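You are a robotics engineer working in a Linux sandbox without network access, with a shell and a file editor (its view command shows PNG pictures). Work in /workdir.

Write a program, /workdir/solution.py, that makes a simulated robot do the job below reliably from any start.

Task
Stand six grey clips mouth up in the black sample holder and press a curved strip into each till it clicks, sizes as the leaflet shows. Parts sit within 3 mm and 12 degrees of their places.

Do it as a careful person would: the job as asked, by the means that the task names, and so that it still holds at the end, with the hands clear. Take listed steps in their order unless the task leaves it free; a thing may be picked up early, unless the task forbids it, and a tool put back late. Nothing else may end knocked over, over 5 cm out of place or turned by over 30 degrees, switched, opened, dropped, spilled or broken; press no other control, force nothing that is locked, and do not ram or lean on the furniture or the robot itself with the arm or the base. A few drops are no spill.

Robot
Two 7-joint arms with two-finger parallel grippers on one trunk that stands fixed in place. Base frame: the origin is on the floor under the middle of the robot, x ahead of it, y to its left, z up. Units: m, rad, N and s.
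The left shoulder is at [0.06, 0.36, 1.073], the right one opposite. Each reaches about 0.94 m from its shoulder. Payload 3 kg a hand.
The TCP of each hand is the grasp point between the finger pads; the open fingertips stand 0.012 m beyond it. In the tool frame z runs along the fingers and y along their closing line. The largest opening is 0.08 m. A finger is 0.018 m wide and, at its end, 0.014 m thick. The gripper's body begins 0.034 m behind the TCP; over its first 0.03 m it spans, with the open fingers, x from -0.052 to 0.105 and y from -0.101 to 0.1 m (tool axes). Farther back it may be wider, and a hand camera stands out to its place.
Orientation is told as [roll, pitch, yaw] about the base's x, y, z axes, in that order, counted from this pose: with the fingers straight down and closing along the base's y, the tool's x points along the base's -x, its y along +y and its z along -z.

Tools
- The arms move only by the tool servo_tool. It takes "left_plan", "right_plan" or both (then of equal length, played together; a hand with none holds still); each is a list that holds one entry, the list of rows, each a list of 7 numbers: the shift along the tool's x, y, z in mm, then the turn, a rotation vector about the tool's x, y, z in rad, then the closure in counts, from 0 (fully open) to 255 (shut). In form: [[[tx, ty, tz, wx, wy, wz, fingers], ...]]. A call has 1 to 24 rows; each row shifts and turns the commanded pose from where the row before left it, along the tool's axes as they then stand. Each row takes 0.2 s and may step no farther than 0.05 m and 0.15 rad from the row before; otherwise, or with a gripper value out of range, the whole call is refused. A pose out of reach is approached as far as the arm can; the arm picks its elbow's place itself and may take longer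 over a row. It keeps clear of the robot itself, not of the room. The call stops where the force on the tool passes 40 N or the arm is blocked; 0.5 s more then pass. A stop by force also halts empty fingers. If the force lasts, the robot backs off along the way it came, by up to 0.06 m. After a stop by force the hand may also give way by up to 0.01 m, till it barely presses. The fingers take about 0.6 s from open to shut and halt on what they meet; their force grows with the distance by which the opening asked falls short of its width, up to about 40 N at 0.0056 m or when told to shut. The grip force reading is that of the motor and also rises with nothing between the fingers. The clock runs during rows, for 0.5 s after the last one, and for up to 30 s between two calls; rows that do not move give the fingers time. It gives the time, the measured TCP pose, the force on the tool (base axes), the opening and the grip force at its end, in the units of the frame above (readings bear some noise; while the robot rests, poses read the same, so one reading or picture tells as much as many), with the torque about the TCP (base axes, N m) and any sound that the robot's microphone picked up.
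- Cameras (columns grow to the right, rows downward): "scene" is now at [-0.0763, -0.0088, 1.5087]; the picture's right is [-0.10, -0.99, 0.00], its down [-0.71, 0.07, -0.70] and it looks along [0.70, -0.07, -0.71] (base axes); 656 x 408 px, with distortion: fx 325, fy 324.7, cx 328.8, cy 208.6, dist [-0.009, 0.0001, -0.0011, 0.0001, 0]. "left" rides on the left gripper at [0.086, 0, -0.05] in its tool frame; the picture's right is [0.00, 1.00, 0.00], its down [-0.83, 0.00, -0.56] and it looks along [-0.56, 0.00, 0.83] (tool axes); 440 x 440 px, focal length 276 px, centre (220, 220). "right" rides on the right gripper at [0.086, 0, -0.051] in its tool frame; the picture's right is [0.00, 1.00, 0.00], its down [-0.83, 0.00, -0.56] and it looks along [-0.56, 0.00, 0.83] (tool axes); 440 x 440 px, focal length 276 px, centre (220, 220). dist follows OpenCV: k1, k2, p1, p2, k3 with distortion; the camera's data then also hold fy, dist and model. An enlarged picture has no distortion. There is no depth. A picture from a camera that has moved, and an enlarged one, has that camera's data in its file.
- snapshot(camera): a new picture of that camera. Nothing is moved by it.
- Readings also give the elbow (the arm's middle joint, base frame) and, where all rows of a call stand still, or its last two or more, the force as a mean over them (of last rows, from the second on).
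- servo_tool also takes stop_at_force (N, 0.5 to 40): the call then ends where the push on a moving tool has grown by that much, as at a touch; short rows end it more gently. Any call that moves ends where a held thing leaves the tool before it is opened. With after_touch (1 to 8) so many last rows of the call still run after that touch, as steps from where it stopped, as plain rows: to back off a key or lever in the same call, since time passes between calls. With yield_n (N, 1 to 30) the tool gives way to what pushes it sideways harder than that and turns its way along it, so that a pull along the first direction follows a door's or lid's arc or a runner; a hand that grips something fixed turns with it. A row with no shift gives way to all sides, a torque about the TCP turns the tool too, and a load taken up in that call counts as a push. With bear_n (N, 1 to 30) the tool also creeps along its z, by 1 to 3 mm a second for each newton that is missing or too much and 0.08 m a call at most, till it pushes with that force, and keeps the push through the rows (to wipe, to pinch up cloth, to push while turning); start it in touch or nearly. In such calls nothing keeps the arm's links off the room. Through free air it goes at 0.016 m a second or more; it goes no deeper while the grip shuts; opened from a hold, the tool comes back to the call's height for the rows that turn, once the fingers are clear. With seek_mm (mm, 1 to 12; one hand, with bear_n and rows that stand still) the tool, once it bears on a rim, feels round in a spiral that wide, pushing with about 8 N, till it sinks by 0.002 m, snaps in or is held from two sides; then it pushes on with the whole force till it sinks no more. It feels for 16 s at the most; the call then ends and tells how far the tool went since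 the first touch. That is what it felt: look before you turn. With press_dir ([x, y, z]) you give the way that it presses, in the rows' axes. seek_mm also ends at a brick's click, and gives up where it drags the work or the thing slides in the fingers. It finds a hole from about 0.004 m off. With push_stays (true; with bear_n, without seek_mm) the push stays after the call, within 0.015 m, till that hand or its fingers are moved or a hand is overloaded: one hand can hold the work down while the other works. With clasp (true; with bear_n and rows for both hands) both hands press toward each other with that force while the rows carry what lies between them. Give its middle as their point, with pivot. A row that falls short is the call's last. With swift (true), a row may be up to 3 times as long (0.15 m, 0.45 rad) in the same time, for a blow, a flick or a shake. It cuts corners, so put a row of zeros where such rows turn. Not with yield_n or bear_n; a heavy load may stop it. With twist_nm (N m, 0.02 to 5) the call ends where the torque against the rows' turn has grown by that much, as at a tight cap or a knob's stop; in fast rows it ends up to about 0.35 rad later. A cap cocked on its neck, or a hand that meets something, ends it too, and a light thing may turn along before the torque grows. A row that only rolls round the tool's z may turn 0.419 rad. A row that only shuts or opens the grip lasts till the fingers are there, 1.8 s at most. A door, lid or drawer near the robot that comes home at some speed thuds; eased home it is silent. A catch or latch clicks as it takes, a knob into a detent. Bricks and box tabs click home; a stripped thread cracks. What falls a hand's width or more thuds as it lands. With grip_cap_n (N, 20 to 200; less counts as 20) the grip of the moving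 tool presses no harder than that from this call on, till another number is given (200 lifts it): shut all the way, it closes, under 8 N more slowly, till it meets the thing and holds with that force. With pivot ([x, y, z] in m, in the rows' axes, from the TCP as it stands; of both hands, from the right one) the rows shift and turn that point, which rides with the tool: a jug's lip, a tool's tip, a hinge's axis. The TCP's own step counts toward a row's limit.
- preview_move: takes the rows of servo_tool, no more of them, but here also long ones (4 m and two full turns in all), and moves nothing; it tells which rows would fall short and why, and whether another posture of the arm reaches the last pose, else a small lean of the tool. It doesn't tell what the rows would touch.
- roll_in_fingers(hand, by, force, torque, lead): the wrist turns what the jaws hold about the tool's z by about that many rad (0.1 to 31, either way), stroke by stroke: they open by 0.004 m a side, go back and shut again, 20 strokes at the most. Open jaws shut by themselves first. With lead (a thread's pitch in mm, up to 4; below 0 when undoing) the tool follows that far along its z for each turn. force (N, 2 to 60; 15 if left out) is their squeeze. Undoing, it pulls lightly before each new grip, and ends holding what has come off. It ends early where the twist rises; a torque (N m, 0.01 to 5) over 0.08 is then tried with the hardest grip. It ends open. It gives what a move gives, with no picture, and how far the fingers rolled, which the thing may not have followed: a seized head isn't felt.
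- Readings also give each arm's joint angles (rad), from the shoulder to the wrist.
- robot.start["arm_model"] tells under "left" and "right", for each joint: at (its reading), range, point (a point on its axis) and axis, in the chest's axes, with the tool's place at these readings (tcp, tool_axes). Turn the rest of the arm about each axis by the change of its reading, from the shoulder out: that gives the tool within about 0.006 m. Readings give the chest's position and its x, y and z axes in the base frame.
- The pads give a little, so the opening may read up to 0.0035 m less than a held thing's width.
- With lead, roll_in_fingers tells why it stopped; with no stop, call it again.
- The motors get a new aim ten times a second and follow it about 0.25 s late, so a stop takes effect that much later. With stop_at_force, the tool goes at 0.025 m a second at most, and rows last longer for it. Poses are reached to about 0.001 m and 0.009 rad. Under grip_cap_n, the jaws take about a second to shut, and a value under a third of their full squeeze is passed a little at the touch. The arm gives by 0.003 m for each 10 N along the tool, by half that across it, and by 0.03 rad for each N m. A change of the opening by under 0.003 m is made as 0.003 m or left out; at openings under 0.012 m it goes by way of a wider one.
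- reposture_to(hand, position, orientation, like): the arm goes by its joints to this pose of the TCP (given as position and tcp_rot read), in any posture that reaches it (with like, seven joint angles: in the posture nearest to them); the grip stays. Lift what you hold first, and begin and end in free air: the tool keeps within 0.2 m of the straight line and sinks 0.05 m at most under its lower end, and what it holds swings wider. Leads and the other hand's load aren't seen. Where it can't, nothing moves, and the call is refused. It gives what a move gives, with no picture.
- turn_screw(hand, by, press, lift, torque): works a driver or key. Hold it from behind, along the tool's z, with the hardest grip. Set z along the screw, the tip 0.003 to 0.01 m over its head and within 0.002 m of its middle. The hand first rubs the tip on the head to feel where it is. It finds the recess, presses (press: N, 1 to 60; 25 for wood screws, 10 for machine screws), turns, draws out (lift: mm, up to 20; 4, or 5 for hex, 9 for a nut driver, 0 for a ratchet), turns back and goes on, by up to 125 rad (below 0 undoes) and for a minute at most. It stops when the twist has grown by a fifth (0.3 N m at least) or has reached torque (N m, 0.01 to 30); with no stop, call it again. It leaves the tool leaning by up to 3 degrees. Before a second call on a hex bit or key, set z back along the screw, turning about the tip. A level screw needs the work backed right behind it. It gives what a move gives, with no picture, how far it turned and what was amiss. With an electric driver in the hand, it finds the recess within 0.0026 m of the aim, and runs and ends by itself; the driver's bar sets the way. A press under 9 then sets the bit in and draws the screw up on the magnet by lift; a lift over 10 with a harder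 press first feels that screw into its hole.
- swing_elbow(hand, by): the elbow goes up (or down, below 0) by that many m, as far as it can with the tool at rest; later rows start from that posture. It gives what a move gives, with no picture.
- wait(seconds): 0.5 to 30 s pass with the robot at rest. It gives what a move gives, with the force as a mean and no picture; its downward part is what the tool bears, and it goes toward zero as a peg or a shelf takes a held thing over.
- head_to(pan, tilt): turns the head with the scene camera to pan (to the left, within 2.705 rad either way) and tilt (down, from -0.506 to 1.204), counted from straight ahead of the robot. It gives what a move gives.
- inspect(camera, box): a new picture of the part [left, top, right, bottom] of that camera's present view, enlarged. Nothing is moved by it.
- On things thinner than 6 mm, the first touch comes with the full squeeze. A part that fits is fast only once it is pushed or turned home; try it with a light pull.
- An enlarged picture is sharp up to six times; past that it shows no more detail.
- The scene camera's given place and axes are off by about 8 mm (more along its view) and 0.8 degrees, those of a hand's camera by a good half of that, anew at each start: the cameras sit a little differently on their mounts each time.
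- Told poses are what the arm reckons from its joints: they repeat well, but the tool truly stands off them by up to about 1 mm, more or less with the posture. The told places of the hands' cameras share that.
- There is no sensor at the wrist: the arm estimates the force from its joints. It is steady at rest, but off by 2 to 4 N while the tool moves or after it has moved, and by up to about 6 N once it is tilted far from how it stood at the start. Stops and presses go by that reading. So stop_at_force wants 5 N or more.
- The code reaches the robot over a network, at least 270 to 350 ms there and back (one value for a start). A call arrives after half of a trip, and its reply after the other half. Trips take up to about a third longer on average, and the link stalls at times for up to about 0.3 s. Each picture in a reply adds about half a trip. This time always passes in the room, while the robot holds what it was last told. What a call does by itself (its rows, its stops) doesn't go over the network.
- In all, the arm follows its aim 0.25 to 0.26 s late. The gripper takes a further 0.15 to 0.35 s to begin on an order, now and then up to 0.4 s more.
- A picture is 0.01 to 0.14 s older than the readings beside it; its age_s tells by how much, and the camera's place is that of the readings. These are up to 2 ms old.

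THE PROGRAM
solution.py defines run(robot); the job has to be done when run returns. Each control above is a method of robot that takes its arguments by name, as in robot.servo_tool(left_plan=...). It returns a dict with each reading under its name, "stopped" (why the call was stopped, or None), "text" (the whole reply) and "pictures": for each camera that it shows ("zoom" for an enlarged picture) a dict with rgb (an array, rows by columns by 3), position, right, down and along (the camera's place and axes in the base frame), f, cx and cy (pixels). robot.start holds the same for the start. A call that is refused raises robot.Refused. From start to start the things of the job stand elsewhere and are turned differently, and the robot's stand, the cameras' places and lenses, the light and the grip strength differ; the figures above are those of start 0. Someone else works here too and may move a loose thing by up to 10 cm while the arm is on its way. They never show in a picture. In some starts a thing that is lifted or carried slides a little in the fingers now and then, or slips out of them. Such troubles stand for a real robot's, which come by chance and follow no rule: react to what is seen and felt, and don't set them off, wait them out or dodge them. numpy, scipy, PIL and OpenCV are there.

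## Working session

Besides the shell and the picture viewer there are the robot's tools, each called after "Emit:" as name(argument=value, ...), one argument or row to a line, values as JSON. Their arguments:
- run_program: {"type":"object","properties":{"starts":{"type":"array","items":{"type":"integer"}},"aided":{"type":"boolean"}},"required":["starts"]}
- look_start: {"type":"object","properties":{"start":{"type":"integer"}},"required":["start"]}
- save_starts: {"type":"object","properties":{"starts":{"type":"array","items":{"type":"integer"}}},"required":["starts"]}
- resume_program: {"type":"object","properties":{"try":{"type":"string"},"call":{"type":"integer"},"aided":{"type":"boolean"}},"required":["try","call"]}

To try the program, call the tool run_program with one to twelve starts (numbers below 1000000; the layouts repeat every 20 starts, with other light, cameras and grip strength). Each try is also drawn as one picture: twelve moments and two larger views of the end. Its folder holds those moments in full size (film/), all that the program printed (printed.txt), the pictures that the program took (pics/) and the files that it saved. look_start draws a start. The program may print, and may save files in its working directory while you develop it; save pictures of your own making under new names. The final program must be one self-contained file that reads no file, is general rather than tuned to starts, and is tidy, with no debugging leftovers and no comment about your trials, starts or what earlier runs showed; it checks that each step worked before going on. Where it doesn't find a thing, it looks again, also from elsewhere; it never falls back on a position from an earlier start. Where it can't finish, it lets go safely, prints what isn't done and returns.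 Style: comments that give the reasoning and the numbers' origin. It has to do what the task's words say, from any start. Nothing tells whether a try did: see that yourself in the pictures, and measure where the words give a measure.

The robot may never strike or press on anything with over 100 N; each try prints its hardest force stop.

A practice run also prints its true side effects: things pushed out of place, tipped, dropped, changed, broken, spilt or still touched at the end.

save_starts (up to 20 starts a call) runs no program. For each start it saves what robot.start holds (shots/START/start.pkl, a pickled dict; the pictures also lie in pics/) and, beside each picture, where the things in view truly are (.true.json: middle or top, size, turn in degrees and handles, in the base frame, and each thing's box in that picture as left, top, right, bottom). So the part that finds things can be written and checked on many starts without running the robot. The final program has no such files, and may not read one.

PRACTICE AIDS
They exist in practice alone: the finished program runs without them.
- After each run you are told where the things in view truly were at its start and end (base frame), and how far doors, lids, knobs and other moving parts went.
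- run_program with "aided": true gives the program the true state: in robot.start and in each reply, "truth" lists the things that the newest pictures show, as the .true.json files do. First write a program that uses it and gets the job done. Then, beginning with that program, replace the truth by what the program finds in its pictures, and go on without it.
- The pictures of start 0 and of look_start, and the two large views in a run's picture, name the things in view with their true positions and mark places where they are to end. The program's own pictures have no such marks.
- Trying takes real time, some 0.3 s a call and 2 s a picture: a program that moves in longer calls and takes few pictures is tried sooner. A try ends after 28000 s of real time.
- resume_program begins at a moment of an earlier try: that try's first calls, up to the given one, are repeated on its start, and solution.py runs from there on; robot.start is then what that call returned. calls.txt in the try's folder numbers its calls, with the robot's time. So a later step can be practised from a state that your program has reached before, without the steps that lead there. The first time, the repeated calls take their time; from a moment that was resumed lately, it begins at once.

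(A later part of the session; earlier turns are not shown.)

```bash
cd /workdir && cat src/e_bench.py src/f_worker.py src/g_survey.py
```

```text
# ---------------------------------------------------------------------------
# The bench: where the mat, the holder and the racks are
# ---------------------------------------------------------------------------

USUAL_TABLE_HEIGHT = 750.0  # only to aim the first look; the holder's size then gives the true height
MAT_BORDER = 45.0           # from the blue mat to the table's edge
STRIP_SEAT, MOUTH = 1.0, 13.2  # heights in a clip: of a strip's end after the click, and of the slot's lips
LEVEL = [3, 3, 3, 0.02, 0.02, 2]


class Part:
    """A clip or a strip and where it is."""

    def __init__(self, shape, frame):
        self.shape, self.frame = shape, frame
        self.socket = None  # where it has been fitted

    @property
    def middle(self):
        return apply(self.frame, self.shape.middle)

    @property
    def solid(self):
        return placed(self.frame, self.shape.hull)

    @property
    def rest(self):
        """The nearest of its shape's rests."""
        return max(self.shape.rests, key=lambda rest: self.frame[2, :3] @ rest[1])


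class Bench:
    """The fixed things, and the loose parts that are known. limits are the table's corners in the holder's frame."""

    def __init__(self, holder, clip_rack, strip_rack, limits):
        self.holder, self.strip_rack, self.limits = holder, strip_rack, limits
        self.parts = []
        self.height, self.yaw = holder[2, 3] - HOLDER_HEIGHT, heading(holder[:3, 0])
        self.fixtures = np.vstack([placed(holder, HOLDER.hull), placed(clip_rack, CLIP_RACK.hull),
                                   placed(strip_rack, STRIP_RACK.hull)])
        (front, right), (back, left), top = *limits, -HOLDER_HEIGHT
        # The leaflet leans back by 30 degrees. The table on the left bears flat things; the one on the right
        # is higher and crowded, so it counts as a wall. The top lies 1 mm low to let the pads work close to it.
        leaflet = placed(pose([back - 3, 0, top], turn(y=30)), boxes((0, 100, -900, 900, 0, 400)))
        self.room = placed(holder, np.vstack([leaflet, boxes(
            (front, back + 300, right, left, top - 60, top - 1),
            (front - 250, back, left, left + 600, top - 60, top + 12),
            (front - 250, back, right - 300, right - 35, top - 60, top + 300))]))

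    def things(self, without=()):
        return np.vstack([self.fixtures, *[part.solid for part in self.parts if part not in without]])

    def obstacles(self, without=()):
        return np.vstack([self.room, self.things(without)])

    def spot(self, x, y):
        """The point on the table at these coordinates of the holder."""
        return apply(self.holder, [x, y, -HOLDER_HEIGHT])

    def covers(self, points, margin):
        local = apply(inverse(self.holder), points)[..., :2]
        return ((local > self.limits[0] + margin) & (local < self.limits[1] - margin)).all(-1)

    def socket(self, index):
        return self.holder @ pose([0, ROW[index], 0])

    def goal(self, shape, index):
        """Where the leaflet wants a part: the clip's slots face the labels and the strip bends away from them."""
        return self.socket(index) @ (pose(rotation=turn(z=-90)) if shape is CLIP else pose(STRIP_SEAT * UP))

    def fitted(self, index, clip):
        """The clip, or else the strip, that has been fitted at this socket."""
        return next((part for part in self.parts if part.socket == index and (part.shape is CLIP) == clip), None)

    def loose(self, shape):
        return [part for part in self.parts if part.shape is shape and part.socket is None]


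def blue(picture):
    hsv = cv2.cvtColor(picture.rgb.astype(np.uint8), cv2.COLOR_RGB2HSV)
    return opened(cv2.inRange(hsv, (85, 70, 50), (110, 255, 255)), 3)


def mat_pixels(picture):
    return next(iter(blobs(blue(picture))), np.zeros((0, 2), int))


def mat_middle(picture):
    """The middle of the blue mat (470 by 275 mm, perhaps half hidden), or None."""
    points = picture.on_plane(mat_pixels(picture), USUAL_TABLE_HEIGHT)
    if len(points) > 300:
        low, high = np.percentile(points, (1, 99), axis=0)
        if 200 < np.linalg.norm(high - low) < 700:
            return (low + high) / 2
    return None


def bars(picture, mask, height):
    """Frames on the mask's patches that are as long and narrow as the holder, x pointing away from the robot."""
    for pixels in blobs(mask)[:6]:
        points = picture.on_plane(pixels, height)
        _, axes = np.linalg.eigh(np.cov(points[:, :2].T) if len(points) > 200 else np.eye(2))
        low, high = np.percentile(points[:, :2] @ axes, (1, 99), axis=0)
        if 170 < (high - low)[1] < 280 and (high - low)[0] < 75:
            away = axes[:, 0] * np.sign(axes[0, 0])
            yield pose([*axes @ (low + high) / 2, height], turn(z=heading(away)))


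def locate_bar(shape, frame, picture, rises=(0,)):
    """Fit the holder or a rack, moving it along the line of sight to try other heights."""
    sight = (frame[:3, 3] - picture.eye) / (frame[2, 3] - picture.eye[2])
    guesses = [pose(sight * rise) @ frame @ pose(rotation=turn(z=yaw)) for rise in rises for yaw in range(-3, 4)]
    spread = [3, 3, 3 if len(rises) > 1 else 0.01, *LEVEL[3:]]
    return locate(shape, guesses, [picture], 15, spread, tries=3, shrink=1)[0]


def refine_holder(arm, overview, holder):
    """Fit the holder from close by, and tilt the camera about the fingertips till the far view agrees."""
    far_tool, pictures = arm.tool, []
    for y, yaw in ((65, 0), (-65, 30)):
        point = apply(holder, [0, y, 0])
        arm.go(arm.aimed_at(point, 190, heading(holder[:3, 0]) + yaw, 15))
        pictures.append(arm.close_up(point, 75))
    close = holder
    for _ in range(3):
        quality, close = locate(HOLDER, [close], pictures, 12, LEVEL)[0]
        holder = fit(HOLDER, holder, [overview], LEVEL)
        axis = np.cross(*[unit(frame[:3, 3] - far_tool[:3, 3]) for frame in (holder, close)])
        tilt = far_tool @ pose(rotation=turn(*np.degrees(axis) @ far_tool[:3, :3])) @ inverse(far_tool)
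        arm.mount, holder = difference(overview.told, tilt @ overview.frame), tilt @ holder
        for picture in (overview, *pictures):
            picture.frame = nudged(picture.told, arm.mount)
    if quality < 0.55:
        raise Setback('the holder is not recognised from close by')
    return pose(close[:3, 3], turn(z=heading(close[:3, 0])))


def read_bench(arm):
    """Make out the bench from a hand that looks down on the whole mat."""
    picture = arm.enlarge((0, 0, 440, 440))
    mat = mat_pixels(picture)
    if len(mat) < 5000:
        raise Setback('the mat is not in view')
    on_mat = cv2.fillConvexPoly(np.zeros(picture.rgb.shape[:2], np.uint8), cv2.convexHull(mat), 1) > 0
    # Against the mat, the holder's green reads 0.3 and the racks' red reads 2.
    relative = picture.rgb / np.median(picture.rgb[mat[:, 1], mat[:, 0]], axis=0)
    found = [locate_bar(HOLDER, frame, picture, range(-48, 49, 8))
             for frame in bars(picture, on_mat & (relative[..., 1] < 0.5), USUAL_TABLE_HEIGHT)]
    if not found:
        raise Setback('the black holder is not found')
    holder = refine_holder(arm, picture, max(found, key=lambda result: result[0])[1])
    table = holder[2, 3] - HOLDER_HEIGHT
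    racks = sorted(bars(picture, on_mat & (relative[..., 0] > 1.45), table + RACK_HEIGHT),
                   key=lambda frame: (inverse(holder) @ frame)[0, 3])
    if len(racks) != 2:
        raise Setback('the two racks are not found')
    racks = [locate_bar(shape, frame, picture)[1] for shape, frame in zip((CLIP_RACK, STRIP_RACK), racks)]
    local = apply(inverse(holder), picture.on_plane(np.argwhere(on_mat & blue(picture))[:, ::-1], table))[:, :2]
    limits = np.percentile(local, (0.3, 99.7), axis=0) + [[-MAT_BORDER], [MAT_BORDER]]
    limits[1, 0] = np.percentile(local[abs(local[:, 1]) < 100, 0], 99.7)  # the leaflet stands on the mat
    return Bench(holder, *racks, limits)


def find_bench(robot, arm):
    """Find the mat with the head, then the rest with the hand; look from elsewhere if that fails."""
    trouble = Setback('the blue mat is not found')
    for attempt, pan in enumerate((None, 0.0, -0.6, 0.6, -0.3)):
        if pan is not None:
            robot.head_to(pan=pan, tilt=0.8)
        middle = mat_middle(Picture(robot.snapshot(camera='scene')['pictures']['scene']))
        if middle is None:
            continue
        try:
            # From 430 mm the whole mat is in view; aiming 40 mm behind its middle keeps the fingers out of it.
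            arm.go(arm.aimed_at(middle + [40, 0, 0], 430 + 15 * attempt, 0, 10 + 3 * attempt))
            arm.calibrate_camera()
            return read_bench(arm)
        except Setback as setback:
            trouble = setback
            arm.go(np.r_[arm.aim[:2], max(arm.aim[2], middle[2] + 280), 0, 0, 0])
    raise trouble


# ---------------------------------------------------------------------------
# Moving about the bench, picking and placing
# ---------------------------------------------------------------------------

PLAY = 8.0        # how much wider than a part the fingers open
HOVER = 35.0      # height over a grip from which the part is looked at once more
TRAVEL_GAP = 8.0  # room kept on long moves
TOUCH = 6.0       # N; the force estimate wanders by up to 4 N

# How the hand holds a part: the pinch, and the tool's frame in the part's frame.
Grip = collections.namedtuple('Grip', 'pinch tool')


def at_height(stance, height):
    return np.r_[stance[:2], height, stance[3:]]


def gripping_solid(pinch):
    return np.vstack([finger_solid(pinch.width), hand_solid(pinch.width + PLAY)])


class Worker:
    """The working arm, with what it holds and the bench that it must keep clear of."""

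    def __init__(self, arm, bench):
        self.arm, self.bench = arm, bench
        self.part = self.grip = None

    @property
    def held_frame(self):
        return self.arm.tool @ inverse(self.grip.tool)

    def gap(self, stances):
        """The least room along a way, for the hand and its load."""
        load = placed(inverse(self.grip.tool), self.part.shape.hull) if self.part else NOTHING
        solid, obstacles = np.vstack([hand_solid(self.arm.opening), load]), self.bench.obstacles([self.part])
        return min(clearance(placed(tool_frame(stance), solid), obstacles) for stance in subdivided(stances, 12, 5))

    def route(self, goal):
        """Straight if that is free; else up, across and down, if need be turning amid the bench."""
        start = self.arm.aim
        if self.gap([start, goal]) >= TRAVEL_GAP:
            return [goal]
        hub = self.bench.spot(*self.bench.limits.mean(0) - [50, 0])[:2]
        for rise, detour in sorted(itertools.product(range(0, 220, 15), (0, 60)), key=sum):
            ends = [at_height(stance, max(start[2], goal[2]) + rise) for stance in (start, goal)]
            across = [ends[0], *[np.r_[hub, end[2:]] for end in ends if detour], ends[1]]
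            if self.gap(across) >= TRAVEL_GAP and self.gap([ends[1], goal]) > 0.5:
                return [ends[0], *across, ends[1], goal]  # repeated stances are pauses that keep the corners sharp
        return None

    def travel(self, goal):
        way = self.route(goal)
        if way is None or not self.arm.reaches(way):
            raise Setback('there is no free way for the hand')
        self.arm.go(*way)
        self.check_load()

    def view(self, point, yaw):
        """Go where the hand camera sees the point from this side. Tells whether there is such a place."""
        for distance, pitch in ((160, -8), (190, 0), (230, 12)):
            stance = self.arm.aimed_at(point, distance, self.bench.yaw + yaw, pitch)
            if self.gap([stance]) >= TRAVEL_GAP and (way := self.route(stance)) and self.arm.reaches(way):
                self.arm.go(*way)
                return True
        return False

    def holds(self, pinch):
        """The pads give, so a grip reads about 0.8 mm under the part's width."""
        return -2.2 < self.arm.opening - pinch.width < 0.8

    def check_load(self):
        if self.part and not self.holds(self.grip.pinch):
            raise Setback(f'the {self.part.shape.name} has slipped')

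    def lower(self, depth, step=2.0):
        """Go down till something is touched. Gives how far the hand went."""
        start = self.arm.tool[2, 3]
        self.arm.shift(-depth * UP, step, stop_at_force=TOUCH)
        return start - self.arm.tool[2, 3]

    def align(self, tool, point, tolerance):
        """Bring a point (in tool axes) to where it lies at this tool frame.

        The arm lands on a grid of about 1 mm, a quarter mm short on the side that it came from. So small errors
        are mended by coming back from the other side, and larger ones by whole steps.
        """
        for attempt in range(7):
            error = apply(tool, point) - apply(self.arm.tool, point)
            way = np.sign(error) * (abs(error) > tolerance)
            if not way.any():
                return
            small = (abs(error) < 0.75) & (attempt % 2 == 0)
            goal = self.arm.aim + np.r_[way * np.maximum(np.round(abs(error)), 1) * ~small, 0, 0, 0]
            overshoot = [goal + np.r_[2 * way * small, 0, 0, 0]] if (way * small).any() else []
            self.arm.follow([*overshoot, goal], step=1.5)

    def pick(self, part, grip):
        """Look at the part once more from just above it, grip it and lift it."""
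        arm, others = self.arm, self.bench.obstacles([part])
        self.travel(stance_of(raised(part.frame @ grip.tool, HOVER)))
        arm.set_opening(grip.pinch.width + PLAY)
        picture = arm.close_up(part.middle, part.shape.radius + 6, self.bench.things([part]))
        spread = np.r_[np.full(3, 2.0), 0.1 + 3 * abs(part.frame[2, :3])]  # it may have slid or turned, not tilted
        quality, frame = locate(part.shape, [part.frame], [picture], 5, spread)[0]
        frame = raised(frame, part.middle[2] - apply(frame, part.shape.middle)[2])
        tool = frame @ grip.tool
        if quality < 0.55 or clearance(placed(tool, gripping_solid(grip.pinch)), others) < 0:
            raise Setback(f'the {part.shape.name} is no longer where it was')
        part.frame, stance = frame, stance_of(tool, arm.aim[3])
        above = max(corners(part.solid)[..., 2].max() - stance[2], 0) + 16
        arm.go(at_height(stance, stance[2] + above), step=12)
        self.align(raised(tool, above), np.zeros(3), 0.7)
        if self.lower(depth := arm.tool[2, 3] - stance[2], step=4) < depth - 2:
            raise Setback(f'the fingers have met something beside the {part.shape.name}')
        arm.set_opening(0)
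        # Closing centres and squares the part; the hand's other errors stay in the grip.
        self.part = part
        self.grip = Grip(grip.pinch, nudged(grip.tool, difference(tool, arm.tool) * [1, 0, 1, 0, 1, 0]))
        self.check_load()
        if arm.shift(12 * UP, step=4, stop_at_force=15):
            raise Setback(f'the {part.shape.name} is stuck')
        self.check_load()

    def release(self, lift=30.0):
        """Take the load off the hand, open it and lift it."""
        self.arm.follow([at_height(self.arm.aim, self.arm.tool[2, 3])])
        self.arm.set_opening(self.grip.pinch.width + PLAY)
        self.part = self.grip = None
        self.arm.shift(lift * UP, step=10)

    def put(self, place):
        """Set the held part down by touch."""
        part, tool = self.part, place @ self.grip.tool
        self.travel(stance_of(raised(tool, 12)))
        self.lower(20)
        self.check_load()
        part.frame = place
        self.release()


# ---------------------------------------------------------------------------
# Finding the parts
# ---------------------------------------------------------------------------

RACK_LEAN = 3.0  # degrees that a strip leans in its slot, the way it bends


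def grey_patches(bench, pictures):
    """Points where the pictures show the parts' bluish grey, the largest patches first.

    In log(green / red) the parts lie about 0.08 above the holder and racks, the mat 0.45 above, its border
    0.45 below. Thin seams between those colours are too narrow to count.
    """
    smooth = [np.log(cv2.GaussianBlur(picture.rgb, (0, 0), 1.5) + 4) for picture in pictures]
    tints = [logs[..., 1] - logs[..., 0] for logs in smooth]
    holder = placed(bench.holder, HOLDER.solid)
    neutral = np.median(np.concatenate([tint[picture.covered_by(holder)] for tint, picture in zip(tints, pictures)]))
    patches = []
    for picture, tint in zip(pictures, tints):
        pixels = np.indices(tint.shape)[::-1].transpose(1, 2, 0)
        points = picture.on_plane(pixels, bench.height + 5)
        pixel_size = np.linalg.norm(points[len(points) // 2, -1] - points[len(points) // 2, 0]) / tint.shape[1]
        least = np.where(picture.covered_by(grown(bench.fixtures, 1.5)), 0.035, -0.2)
        known = np.vstack([grown(part.solid, 2.5) for part in bench.parts] + [grown(picture.blockers, 2)])
        mask = (tint - neutral > least) & (tint - neutral < 0.3) & bench.covers(points, 8) & ~picture.covered_by(known)
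        for blob in blobs(opened(mask, 2 * int(1.3 / pixel_size) + 1)):
            if (area := len(blob) * pixel_size ** 2) > 14:
                patches.append((area, points[blob[:, 1], blob[:, 0]].mean(0)))
    return [point for _, point in sorted(patches, key=lambda patch: -patch[0])]


def settled(bench, part):
    """Take the fit's noise out of a part that rests flat on the table or on the holder."""
    up = part.frame[:3, :3] @ part.rest[1]
    if up[2] > np.cos(np.radians(4)):
        upright = pose(part.middle) @ pose(rotation=turn(*np.degrees(np.cross(up, UP)))) @ pose(-part.middle)
        part.frame = upright @ part.frame
        lowest = corners(part.solid)[..., 2].min()
        for height in (bench.height, bench.height + HOLDER_HEIGHT):
            if abs(lowest - height) < 1.5:
                part.frame = raised(part.frame, height - lowest)
    return part


def examine(worker, point, shapes):
    """Look at a point from more and more sides till one part in one pose clearly fits best. Gives it, or None."""
    bench, pictures, found = worker.bench, [], []
    on_fixture = inside(point[None], grown(bench.fixtures, 6))[0]
    spot = np.r_[point[:2], bench.height + HOLDER_HEIGHT * on_fixture]
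    reach = max(shape.radius for shape in shapes)
    for yaw in (0, 70, -70, 140, 35):
        if worker.view(spot + 5 * UP, yaw):
            pictures.append(worker.arm.close_up(spot + 5 * UP, 1.3 * reach + 9, bench.things()))
        if len(pictures) < 2:
            continue
        found = []
        for shape in shapes:
            guesses = [resting(shape, up, angle, spot) for _, up in shape.rests for angle in range(0, 360, 10)]
            found += [(quality, Part(shape, frame)) for quality, frame
                      in locate(shape, guesses, pictures, 7 + 0.5 * reach, [2, 2, 2, 8, 8, 8], tries=10, shrink=3)]
        found.sort(key=lambda result: -result[0])
        quality, best = found[0]
        rivals = [value for value, part in found
                  if part.shape is not best.shape or angle_between(part.frame, best.frame) > 30]
        if quality < 0.4 or quality > max(0.65, max(rivals, default=0) + 0.06):
            break
    return settled(bench, found[0][1]) if found and found[0][0] > 0.55 else None


def read_rack(worker):
    """Tell the size of the strip in each slot of the rack, from the front and from half left."""
    bench = worker.bench
    slots = [bench.strip_rack @ pose([0, y, 0], turn(y=RACK_LEAN)) for y in ROW]
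    slots = [slot for slot in slots if all(np.linalg.norm((part.frame - slot)[:3, 3]) > 8 for part in bench.parts)]
    views = []
    for yaw in (0, -35):
        worker.travel(worker.arm.aimed_at(apply(bench.strip_rack, [15, 0, 25]), 260, bench.yaw + yaw, 0))
        views.append([worker.arm.close_up(apply(slot, [14, 0, 24]), 38, bench.fixtures) for slot in slots])
    for slot, pictures in zip(slots, zip(*views)):
        found = [(*locate(shape, [slot], pictures, 5, [1, 1, 1, 1, 2, 2])[0], shape) for shape in STRIPS]
        quality, frame, shape = max(found, key=lambda result: result[0])
        if quality > 0.55:
            bench.parts.append(Part(shape, raised(frame, slot[2, 3] - frame[2, 3])))


def missing_shapes(bench):
    counts = collections.Counter(part.shape for part in bench.parts)
    return [shape for shape in (CLIP, *STRIPS) if counts[shape] < (6 if shape is CLIP else 2)]


def survey(worker):
    """Find the parts that are not yet known, looking from up to three places."""
    bench, arm = worker.bench, worker.arm
    (front, right), (back, left) = bench.limits
    if set(missing_shapes(bench)) - {CLIP}:
        read_rack(worker)
    for side, pitch in ((0, 15), (90, 25), (-90, 0)):
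        if not missing_shapes(bench):
            return
        worker.travel(arm.aimed_at(bench.spot((front + back) / 2 + 40, (left + right) / 2 + side), 410,
                                   bench.yaw, pitch))
        tiles = [arm.close_up(bench.spot(x, y), 95)
                 for x in (front + 70, back - 70) for y in np.linspace(right + 75, left - 75, 4)]
        tried = []
        for point in grey_patches(bench, tiles)[:16]:
            explained = inside(point[None], grown(np.vstack([NOTHING, *[part.solid for part in bench.parts]]), 9))[0]
            if missing_shapes(bench) and not explained and all(np.linalg.norm(point - old) > 9 for old in tried):
                tried.append(point)
                part = examine(worker, point, missing_shapes(bench))
                if part and all(np.linalg.norm(part.middle - other.middle) > 4 for other in bench.parts):
                    bench.parts.append(part)
```

```bash
cd /workdir && cat src/h_plan.py src/i_job.py; cat mk.sh dev/dbg.py dev/wrap.py dev/off.py dev/show.py
```

```text
# ---------------------------------------------------------------------------
# Choosing grips and places
# ---------------------------------------------------------------------------

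# A part is tipped by a quarter turn about the closing line: gripped with the camera 44 degrees up, it is
# set down with the camera 46 degrees down. The camera then hangs below the fingertips, beyond the table's edge.
TIPPING_PITCH = -46
MOST_LEAN = 48  # degrees from the vertical at which the hand's connector meets the table
PAD_CORNERS = np.array([(-9, 0, 9), (-6, 0, 12), (6, 0, 12), (9, 0, 9)])
PAD_SHIFTS = np.array([(x, 0, z) for x in np.arange(-12, 12.1, 1.0) for z in np.arange(-12, 12.1, 0.75)])


def grips_for(part, up, pinch, side, pitch, anchor=None, free_foot=0.8):
    """(cost, grip) for the pads' possible places on the part, if the tool is to have this pitch once up points up."""
    across = side * pinch.line
    rotation = np.column_stack([np.cross(across, up), across, up]) @ turn(y=pitch) @ FINGERS_DOWN
    rises = part.frame[2, :3] @ rotation
    if abs(across @ up) > 0.1 or abs(rises[1]) > 0.4 or -rises[2] < np.cos(np.radians(MOST_LEAN)):
        return []
    origins = (pinch.touch.mean(0) if anchor is None else anchor) + (PAD_SHIFTS - [0, 0, 6]) @ rotation.T
    x, _, z = ((pinch.touch - origins[:, None]) @ rotation).transpose(2, 0, 1)
    contact = ((abs(x) < 9) & (z > -5) & (z < 12) & (abs(x) + z < 18)).sum(1)
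    pads, body = origins[:, None] + PAD_CORNERS @ rotation.T, corners(part.shape.hull)
    bare_now, bare_then = ((pads @ way).min(1) - (body @ way).min() for way in (part.frame[2, :3], up))
    costs = 0.3 * np.linalg.norm(PAD_SHIFTS, axis=1) + 200 / np.maximum(contact, 1) + 0.08 * abs(pitch)
    return [(costs[index], Grip(pinch, pose(origins[index], rotation)))
            for index in np.nonzero((contact >= 12) & (bare_now >= 1) & (bare_then >= free_foot))[0]]


def fitting_grips(part):
    """Grips with which the part can go straight to its goal, the camera facing it as the leaflet does."""
    shape = part.shape
    return [option for pitch in (0, -8, 8, -16, 16, -24, 24)
            for option in grips_for(part, UP, shape.pinches[0], 1, pitch, shape.grip_point, shape.free_foot)]


def tipping_grips(part):
    """(side up, grips) for each rest that is one tip nearer to the goal."""
    return [(up, [option for pinch in part.shape.pinches for side in (1, -1)
                  for option in grips_for(part, up, pinch, side, TIPPING_PITCH)])
            for tips, up in part.shape.rests if tips == part.rest[0] - 1]


def carrying_grips(part):
    return [option for pinch in part.shape.pinches for side in (1, -1) for pitch in (0, -15, 15, 30)
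            for option in grips_for(part, part.rest[1], pinch, side, pitch)]


class Planner:
    """Finds the next move of a part: to its goal, onto another side, or to where there is room for either."""

    def __init__(self, arm, bench):
        self.arm, self.bench = arm, bench

    def reaches(self, *tools):
        stances = [stance_of(tool) for tool in tools]
        over = self.bench.height + 130
        return self.arm.reaches([waypoint for stance in stances
                                 for waypoint in (at_height(stance, over), stance, at_height(stance, over))])

    def free_grips(self, part, options, goal=None):
        """The grips that have room at the part and at its goal and that the arm reaches, cheapest first."""
        obstacles, unreachable = self.bench.obstacles([part]), []
        queue = [(cost, index, False) for index, (cost, _) in enumerate(options)]
        heapq.heapify(queue)
        while queue:
            cost, index, judged = heapq.heappop(queue)
            grip = options[index][1]
            tools = [frame @ grip.tool for frame in (part.frame, goal) if frame is not None]
            if not judged:
                gap = min(clearance(placed(tool, gripping_solid(grip.pinch)), obstacles, 2.5) for tool in tools)
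                if gap > 0.8:
                    heapq.heappush(queue, (cost + 3 * (2.5 - gap), index, True))
            elif not any(np.allclose(grip.tool[:3, :3], rotation) for rotation in unreachable):
                unreachable.append(grip.tool[:3, :3])  # one grip of each direction is enough
                if self.reaches(*tools):
                    yield grip

    def place_for(self, part, grip, up):
        """A free place to rest the part with this side up, from which its next move has room too."""
        bench, shape = self.bench, part.shape
        obstacles, things = bench.obstacles([part]), bench.things([part])
        model = Part(shape, resting(shape, up, 0, np.zeros(3)))
        onward = fitting_grips(model) or [option for _, options in tipping_grips(model) for option in options]
        if not onward:
            return None
        onward = min(onward, key=lambda option: option[0])[1]
        yaws = [stance_of(model.frame @ each.tool)[3] for each in (grip, onward)]
        low, high = bench.limits + [[40], [-40]]
        options = []
        for x, y, yaw in itertools.product(*map(np.arange, low, high, (25, 25)), range(-90, 181, 30)):
            spot, angle = bench.spot(x, y), bench.yaw + yaw - yaws[0]
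            turned = abs(yaw) + abs(wrapped(yaws[1] + angle))
            options.append((np.linalg.norm(spot - part.middle) + 1.5 * turned, x, y, angle))
        refusals = []
        for _, x, y, angle in sorted(options):
            place = pose(bench.spot(x, y), turn(z=angle)) @ model.frame
            if (clearance(placed(place, shape.hull), things, 13) < 12
                    or any(clearance(placed(place @ each.tool, gripping_solid(each.pinch)), obstacles, 2) < 1.5
                           for each in (grip, onward))
                    or any(old == angle and np.hypot(x - old_x, y - old_y) < 70 for old_x, old_y, old in refusals)):
                continue
            if self.reaches(place @ grip.tool, place @ onward.tool):
                return place
            refusals.append((x, y, angle))
        return None

    def next_move(self, part, goal):
        """(grip, place), where the place may be the goal; or None."""
        for grip in self.free_grips(part, fitting_grips(part), goal):
            return grip, goal
        for up, options in [*tipping_grips(part), (part.rest[1], carrying_grips(part))]:
            for grip in itertools.islice(self.free_grips(part, options), 4):
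                if (place := self.place_for(part, grip, up)) is not None:
                    return grip, place
        return None


# ---------------------------------------------------------------------------
# The job
# ---------------------------------------------------------------------------

# The leaflet's order: all clips from left to right, then two short, two medium and two long strips.
STEPS = [(CLIP, index) for index in range(6)] + [(STRIPS[index // 2], index) for index in range(6)]
MOST_PUSH = 36.0  # N; the arm stops itself at 40


class Job:
    def __init__(self, robot):
        self.robot = robot
        self.arm, self.watcher = Arm(robot, 'right'), Arm(robot, 'left')
        self.bench = self.worker = self.planner = None

    def prepare(self):
        self.watcher.go(np.array([400, 420, max(self.watcher.aim[2], 1050), 0, 0, 0]))  # out of the way
        self.bench = find_bench(self.robot, self.arm)
        self.worker, self.planner = Worker(self.arm, self.bench), Planner(self.arm, self.bench)
        self.post_watcher()

    def post_watcher(self):
        """Let the left hand's camera look along the row, so that two views tell how a part sits in the fingers."""
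        bench, watcher = self.bench, self.watcher
        for yaw, pitch in ((-70, -32), (-60, -28), (-50, -22)):
            stance = watcher.aimed_at(apply(bench.holder, 15 * UP), 500, bench.yaw + yaw, pitch)
            way = [at_height(stance, watcher.aim[2]), stance]
            if not watcher.reaches(way):
                continue
            watcher.go(*way)
            for radius in (120, 75):
                picture = watcher.close_up(bench.holder[:3, 3], radius)
                quality, seen = locate(HOLDER, [bench.holder], [picture], 20, [3, 3, 3, 0.7, 0.7, 0.7], shrink=1)[0]
                watcher.mount = difference(picture.told, bench.holder @ inverse(seen) @ picture.frame)
            if quality > 0.5:
                bench.room = np.vstack([bench.room, placed(watcher.tool, grown(hand_solid(FULL_OPENING), 15))])
                return
        raise Setback('the left camera gets no view of the holder')

    def pictures_of(self, index, point, radius, subjects):
        """Both cameras' pictures over a socket. The right one is tied to the socket to take out the arm's error."""
        socket, hand = self.bench.socket(index), placed(self.arm.tool, hand_solid(self.arm.opening))
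        others = self.bench.things(subjects)
        near = self.arm.close_up(point, radius, others)
        side = self.watcher.close_up(point, radius, np.vstack([others, hand]))
        blockers = near.blockers
        near.blockers = np.vstack([blockers, *[part.solid for part in subjects]])
        quality, seen = locate(SOCKET, [socket], [near], 3, [2, 2, 0.01, 0.01, 0.01, 0.01])[0]
        if quality < 0.6:
            raise Setback('the socket is not to be seen')
        near.frame, near.blockers = socket @ inverse(seen) @ near.frame, blockers
        return near, side

    def measure_grip(self, index, subjects):
        """See how the held part truly sits, as it may have slid or turned between the pads."""
        worker, part = self.worker, self.worker.part
        part.frame = worker.held_frame
        point = (part.frame[:3, 3] + self.bench.socket(index)[:3, 3]) / 2 + 3 * UP
        pictures = self.pictures_of(index, point, 15 if part.shape is CLIP else 21, subjects)
        line, middle = worker.grip.pinch.line, worker.grip.tool[:3, 3]
        guesses = [part.frame @ pose(middle, turn(*angle * line)) @ pose(-middle) for angle in range(-20, 21, 5)]
        spread = np.r_[np.full(3, 2.0), 0.4 + 4 * abs(line)]
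        quality, part.frame = locate(part.shape, guesses, pictures, 6, spread, tries=3)[0]
        if quality < 0.45:
            raise Setback(f'the {part.shape.name} is not seen in the fingers')
        worker.grip = Grip(worker.grip.pinch, inverse(part.frame) @ self.arm.tool)
        return pictures

    def hover(self, index, target, subjects):
        """Bring the held part to the target by sight. Gives the last pictures."""
        worker = self.worker
        for _ in range(3):
            worker.travel(stance_of(target @ worker.grip.tool))
            pictures = self.measure_grip(index, subjects)
            if abs(difference(target, worker.part.frame)).max() < 4:
                break
        return pictures

    def seen_fitted(self, part, index):
        """Look whether the part stands at its goal, and note where exactly."""
        goal = self.bench.goal(part.shape, index)
        part.frame = goal
        pictures = self.pictures_of(index, (part.middle + goal[:3, 3]) / 2, part.shape.radius + 10, [part])
        quality, frame = locate(part.shape, [goal], pictures, 3, [1, 1, 1, 3, 3, 3])[0]
        error = abs(difference(goal, frame))
        if quality < 0.5 or error[:3].max() > 1.5 or error[3:].max() > 8:
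            raise Setback(f'the {part.shape.name} does not stand as it should')
        part.frame, part.socket = frame, index

    def stand_clip(self, index):
        worker, clip, goal = self.worker, self.worker.part, self.bench.goal(CLIP, index)
        for _ in range(4):
            self.hover(index, raised(goal, SOCKET_HEIGHT + 4), [clip])
            tool = raised(goal, SOCKET_HEIGHT + 2) @ worker.grip.tool
            self.arm.go(stance_of(tool))
            worker.align(tool, inverse(worker.grip.tool)[:3, 3], np.array([0.35, 0.35, 1.0]))
            worker.lower(SOCKET_HEIGHT + 8)
            worker.check_load()
            if worker.held_frame[2, 3] - goal[2, 3] < 2:
                worker.release(20)
                return self.seen_fitted(clip, index)
        raise Setback('the clip does not go into its socket')

    def enter_clip(self, index, clip, sidestep):
        """Thread the held strip into the clip. Tells whether it got down to the catch.

        The slotted face is 3.4 mm taller than the band behind it. So the strip enters a little behind the
        slot, where there is room, and is then laid against that face, which guides it past the band.
        """
        worker, strip = self.worker, self.worker.part
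        upright = self.bench.socket(index)[:3, :3]
        near, _ = self.hover(index, pose(apply(clip.frame, (MOUTH + 8) * UP), upright), [strip, clip])
        near.blockers = np.vstack([near.blockers, strip.solid])
        quality, frame = locate(CLIP, [clip.frame], [near], 3, [1, 0.3, 0.05, 3, 2, 3])[0]
        if quality < 0.5:
            raise Setback('the clip is no longer in its socket')
        clip.frame = frame
        mouth = pose(apply(frame, MOUTH * UP), upright)
        tool = mouth @ pose([0.7, sidestep, 2]) @ worker.grip.tool
        self.arm.go(stance_of(tool))
        worker.align(tool, inverse(worker.grip.tool)[:3, 3], np.array([0.45, 0.22, 1.0]))

        def depth():
            return mouth[2, 3] - worker.held_frame[2, 3]

        worker.lower(2.2 - depth(), step=1.5)
        self.arm.shift(upright @ [-1, 0, 0])
        worker.lower(15)
        worker.check_load()
        return depth() > 8

    def press_home(self):
        """Push harder step by step till the click is heard."""
        idle = self.arm.force[2] - TOUCH
        for _ in range(16):
            if 'snap' in str(self.arm.reply.get('heard')):
                return True
            if self.arm.force[2] - idle > MOST_PUSH or self.arm.shift(-2 * UP, step=1):
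                break
        return 'snap' in str(self.arm.reply.get('heard'))

    def press_strip(self, index):
        worker, strip, clip = self.worker, self.worker.part, self.bench.fitted(index, clip=True)
        for sidestep in (0, 0, 0.3, -0.3, 0):
            if self.enter_clip(index, clip, sidestep) and self.press_home():
                worker.release(30)
                return self.seen_fitted(strip, index)
            self.arm.follow([at_height(self.arm.aim, self.arm.tool[2, 3] + 12)], step=3)
        raise Setback('the strip does not click into its clip')

    def advance(self, shape, index):
        """Move one part a step towards this socket. Parts in the way of the row go first, lying ones last."""
        bench, worker, goal = self.bench, self.worker, self.bench.goal(shape, index)
        if missing_shapes(bench):
            survey(worker)
        row = placed(bench.holder, boxes((-16, 16, -120, 120, 4, 40)))
        for part in sorted(bench.loose(shape), key=lambda part: (
                clearance(part.solid, row) > 0, part.rest[0], np.linalg.norm(part.middle - goal[:3, 3]))):
            if move := self.planner.next_move(part, goal):
                break
        else:
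            raise Setback(f'no {shape.name} is found that the hand can take')
        grip, place = move
        try:
            worker.pick(part, grip)
            if place is not goal:
                worker.put(place)
            elif shape is CLIP:
                self.stand_clip(index)
            else:
                self.press_strip(index)
        except Setback:
            self.let_go()
            bench.parts.remove(part)
            raise

    def let_go(self):
        """Free the hand: lay down what it still holds, and lift it."""
        worker, arm = self.worker, self.arm
        arm.follow([at_height(arm.aim, arm.tool[2, 3] + 15)], step=5)
        if worker.part and arm.opening > 0.5:
            worker.part.frame = worker.held_frame
            place = self.planner.place_for(worker.part, worker.grip, worker.part.rest[1])
            if place is not None:
                worker.put(place)
        worker.part = worker.grip = None
        arm.set_opening(30)

    def undone(self):
        return [(shape, index) for shape, index in STEPS
                if self.bench is None or not self.bench.fitted(index, shape is CLIP)]

    def work(self):
        setbacks = 0
        for _ in range(60):
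            if not self.undone():
                return
            try:
                self.advance(*self.undone()[0])
            except Setback:
                setbacks += 1
                if setbacks > 8:
                    raise

    def withdraw(self):
        if self.bench:
            self.arm.follow([at_height(self.arm.aim, max(self.arm.aim[2], self.bench.height + 220))])


def run(robot):
    job = Job(robot)
    try:
        job.prepare()
        job.work()
    except (Setback, robot.Refused) as trouble:
        print('Stopped:', trouble)
    job.withdraw()
    for shape, index in job.undone():
        print(f'Not done: the {shape.name} at place {index + 1} from the left.')
#!/bin/sh
cd /workdir; cat src/[a-z]_*.py dev/dbg.py dev/wrap.py $@ > solution.py; python3 -c "import ast;ast.parse(open('solution.py').read())"; python3 -m pyflakes solution.py 2>/dev/null | head
import pickle
LOG=[]
OUT=open('out.txt','w')
np.set_printoptions(suppress=True,linewidth=200,precision=2)
NOW={'t':0,'truth':None}
def say(*a): print('%6.1f'%NOW['t'],*a,file=OUT,flush=True)
def note(name,**kw): LOG.append(dict(name=name,t=NOW['t'],**kw))
_enlarge=Arm.enlarge
def _enl(self,*a,**k):
    import sys
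    p=_enlarge(self,*a,**k); f=sys._getframe(1)
    while f.f_code.co_name in("close_up","<listcomp>","<genexpr>","view","pictures_of","w"): f=f.f_back
    p.entry=dict(name=f.f_code.co_name,t=NOW['t'],side=self.side,rgb=p.rgb.astype(np.uint8),told=p.told,frame=p.frame,focal=p.focal,centre=p.centre,blockers=p.blockers,drawn=[],tool=self.tool,opening=self.opening,text='')
    LOG.append(p.entry); return p
Arm.enlarge=_enl
_read=Arm._read
def _rd(self,reply):
    _read(self,reply); NOW['t']=reply['time']
    if reply.get('stopped'): say('STOP',self.side,self.tool[:3,3],self.force,reply['stopped'][:60])
    if reply.get('heard'): say('HEARD',reply['heard'])
Arm._read=_rd
_locate=locate
def locate(shape,frames,pictures,*a,**k):
    r=_locate(shape,frames,pictures,*a,**k)
    for p in pictures:
        if hasattr(p,'entry'):
            p.entry['drawn']=p.entry['drawn'][-3:]+[p.outline(shape,r[0][1])[1]]; p.entry['text']+=' %.2f'%r[0][0]; p.entry['frame']=p.frame
    return r
_init=Setback.__init__
def _si(self,*a): _init(self,*a); say('SETBACK',*a)
Setback.__init__=_si
def save(): pickle.dump(LOG,open('log.pkl','wb'))
def truth(robot):
    T=robot.snapshot(camera='scene').get('truth'); return T['things'] if isinstance(T,dict) else T

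import functools,traceback,time as _time
def _fmt(p): 
    f=p.frame; return f"{p.shape.name} at {p.middle} up={f[2,:3]} yaw={heading(f[:3,0]):.0f}"
def trace(owner,name,before=None,after=None):
    fn=getattr(owner,name) if owner else globals()[name]
    def w(*a,**k):
        if before: say(name,before(*a,**k))
        t0=_time.process_time(); r=fn(*a,**k)
        if after: say(name,'->',after(r,*a,**k),'(%.1fs)'%(_time.process_time()-t0))
        return r
    if owner: setattr(owner,name,w)
    else: globals()[name]=w
_loc2=locate
LAST={}
def locate(shape,*a,**k):
    r=_loc2(shape,*a,**k); LAST['r']=r; LAST['q']=round(float(r[0][0]),2)
    LAST['rival']=round(float(max([q for q,f in r if angle_between(f,r[0][1])>30],default=0)),2); return r
trace(None,'examine',after=lambda r,w,p,s:f"{p} => {_fmt(r) if r else None} q={LAST['q']} rival={LAST['rival']}")
trace(None,'read_rack',after=lambda r,w:[(p.shape.name[0],int(p.middle[1])) for p in w.bench.parts if p.shape is not CLIP])
trace(None,'find_bench',after=lambda B,r,A:f"{B.holder[:3,3]} yaw {B.yaw:.2f} lim {B.limits.ravel()} mount {A.mount}")
trace(None,'grey_patches',after=lambda r,*a:len(r))
trace(Job,'post_watcher',after=lambda r,j:f"{j.watcher.stance} q={LAST['q']} {j.watcher.mount}")
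trace(Planner,'next_move',after=lambda r,s,p,g:f"{_fmt(p)}: "+(f"w={r[0].pinch.width} pick {stance_of(p.frame@r[0].tool)} to {'GOAL' if r[1] is g else stance_of(r[1]@r[0].tool)}" if r else 'NONE'))
trace(Worker,'pick',after=lambda r,w,p,g:f"q={LAST['q']} {p.middle} w={w.arm.opening:.1f} dev {difference(g.tool,w.grip.tool)}")
_mg=Job.measure_grip
def mg(self,index,subjects):
    f0=self.worker.held_frame; r=_mg(self,index,subjects); say('measure',difference(f0,self.worker.part.frame),'q',LAST['q'],[round(float(support(self.worker.part.shape,self.worker.part.frame,[p])),2) for p in r]); return r
Job.measure_grip=mg
trace(Worker,'align',after=lambda r,w,t,p,tol:apply(t,p)-apply(w.arm.tool,p))
trace(Worker,'lower',after=lambda r,w,d,**k:f"{r:.1f}/{d:.1f} F={w.arm.force}"+(f" foot z {w.held_frame[2,3]-w.bench.holder[2,3]:.1f}" if w.part else ''))
trace(Job,'press_home',after=lambda r,j:f"{r} F={j.arm.force} foot z {j.worker.held_frame[2,3]-j.bench.holder[2,3]:.1f}")
trace(Job,'seen_fitted',after=lambda r,j,p,i:f"{p.shape.name} {i} q={LAST['q']} {difference(j.bench.goal(p.shape,i),p.frame)}")
_run=run
def run(robot):
    try: _run(robot)
    except Exception: say(traceback.format_exc()); raise
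    finally: say('END'); save()
import glob,pickle,sys
for f in sorted(glob.glob('/workdir/src/[a-y]_*.py')): exec(compile(open(f).read(),f,'exec'))
np.set_printoptions(suppress=True,linewidth=200,precision=2)
def pic(l):
    l=dict(l); l["blockers"]=l["blockers"] if isinstance(l["blockers"],np.ndarray) else NOTHING
    p=Picture.__new__(Picture); p.told=l['told']; p.frame=l['frame']; p.focal=l['focal']; p.centre=l['centre']; p.blockers=l['blockers']; p.rgb=l['rgb'].astype(np.float32); return p
def load(run): return pickle.load(open(f'/workdir/runs/{run}/log.pkl','rb'))
def mont(z,c):
    z=list(z)
    while len(z)%c: z.append(np.zeros_like(z[0]))
    return np.vstack([np.hstack(z[i:i+c]) for i in range(0,len(z),c)])
def draw(p,*drawn,text='',gain=1.25):
    im=np.clip(p.rgb[...,::-1]*gain,0,255).astype(np.uint8).copy()
    for d,c in zip(drawn,((0,0,255),(0,255,0),(255,0,255),(0,255,255))):
        for u in p.outline(*d)[1]: cv2.circle(im,tuple(np.round(u).astype(int)),0,c,-1)
    im=cv2.rotate(im,cv2.ROTATE_180); cv2.putText(im,text,(3,14),0,0.5,(0,255,255),1); return im
import sys,pickle,cv2,numpy as np,glob
def mont(z,c):
    z=list(z)
    while len(z)%c: z.append(np.zeros_like(z[0]))
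    return np.vstack([np.hstack(z[i:i+c]) for i in range(0,len(z),c)])
cols=int(sys.argv[2]); sel=[s for s in sys.argv[3:] if s[0]!='-']; size=300 if '-s' in sys.argv else 440
ims=[]
for run in sorted(glob.glob(sys.argv[1])):
  L=pickle.load(open(run+'/log.pkl','rb')); L=[l for l in L if 'rgb' in l]
  for i,l in enumerate(L):
    def ok(s):
        if s[0]=='t' and s[1].isdigit(): a,b=s[1:].split(':'); return float(a)<=l['t']<=float(b)
        return (s==str(i)) or (':' in s and int(s.split(':')[0])<=i<int(s.split(':')[1])) or s==l['name']
    if sel and not any(ok(s) for s in sel): continue
    im=np.clip(l['rgb'][...,::-1]*1.25,0,255).astype(np.uint8).copy()
    if '-n' not in sys.argv:
        for d,c in zip(l['drawn'][::-1],((0,0,255),(0,255,0),(255,0,255),(0,255,255))):
            for u in d: cv2.circle(im,tuple(np.round(u).astype(int)),0,c,-1)
    im=cv2.rotate(im,cv2.ROTATE_180)
    im=cv2.resize(im,(size,size),interpolation=cv2.INTER_AREA) if im.shape[:2]!=(size,size) else im.copy()
    cv2.putText(im,f"s{run.split('start')[-1]} {i} {l['name']} t{l['t']:.0f}{l['text']}",(3,14),0,0.45,(0,255,255),1); ims.append(im)
print(len(ims))
cv2.imwrite('/workdir/pics/m.png',mont(ims[:36 if size==300 else 20],cols))
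```

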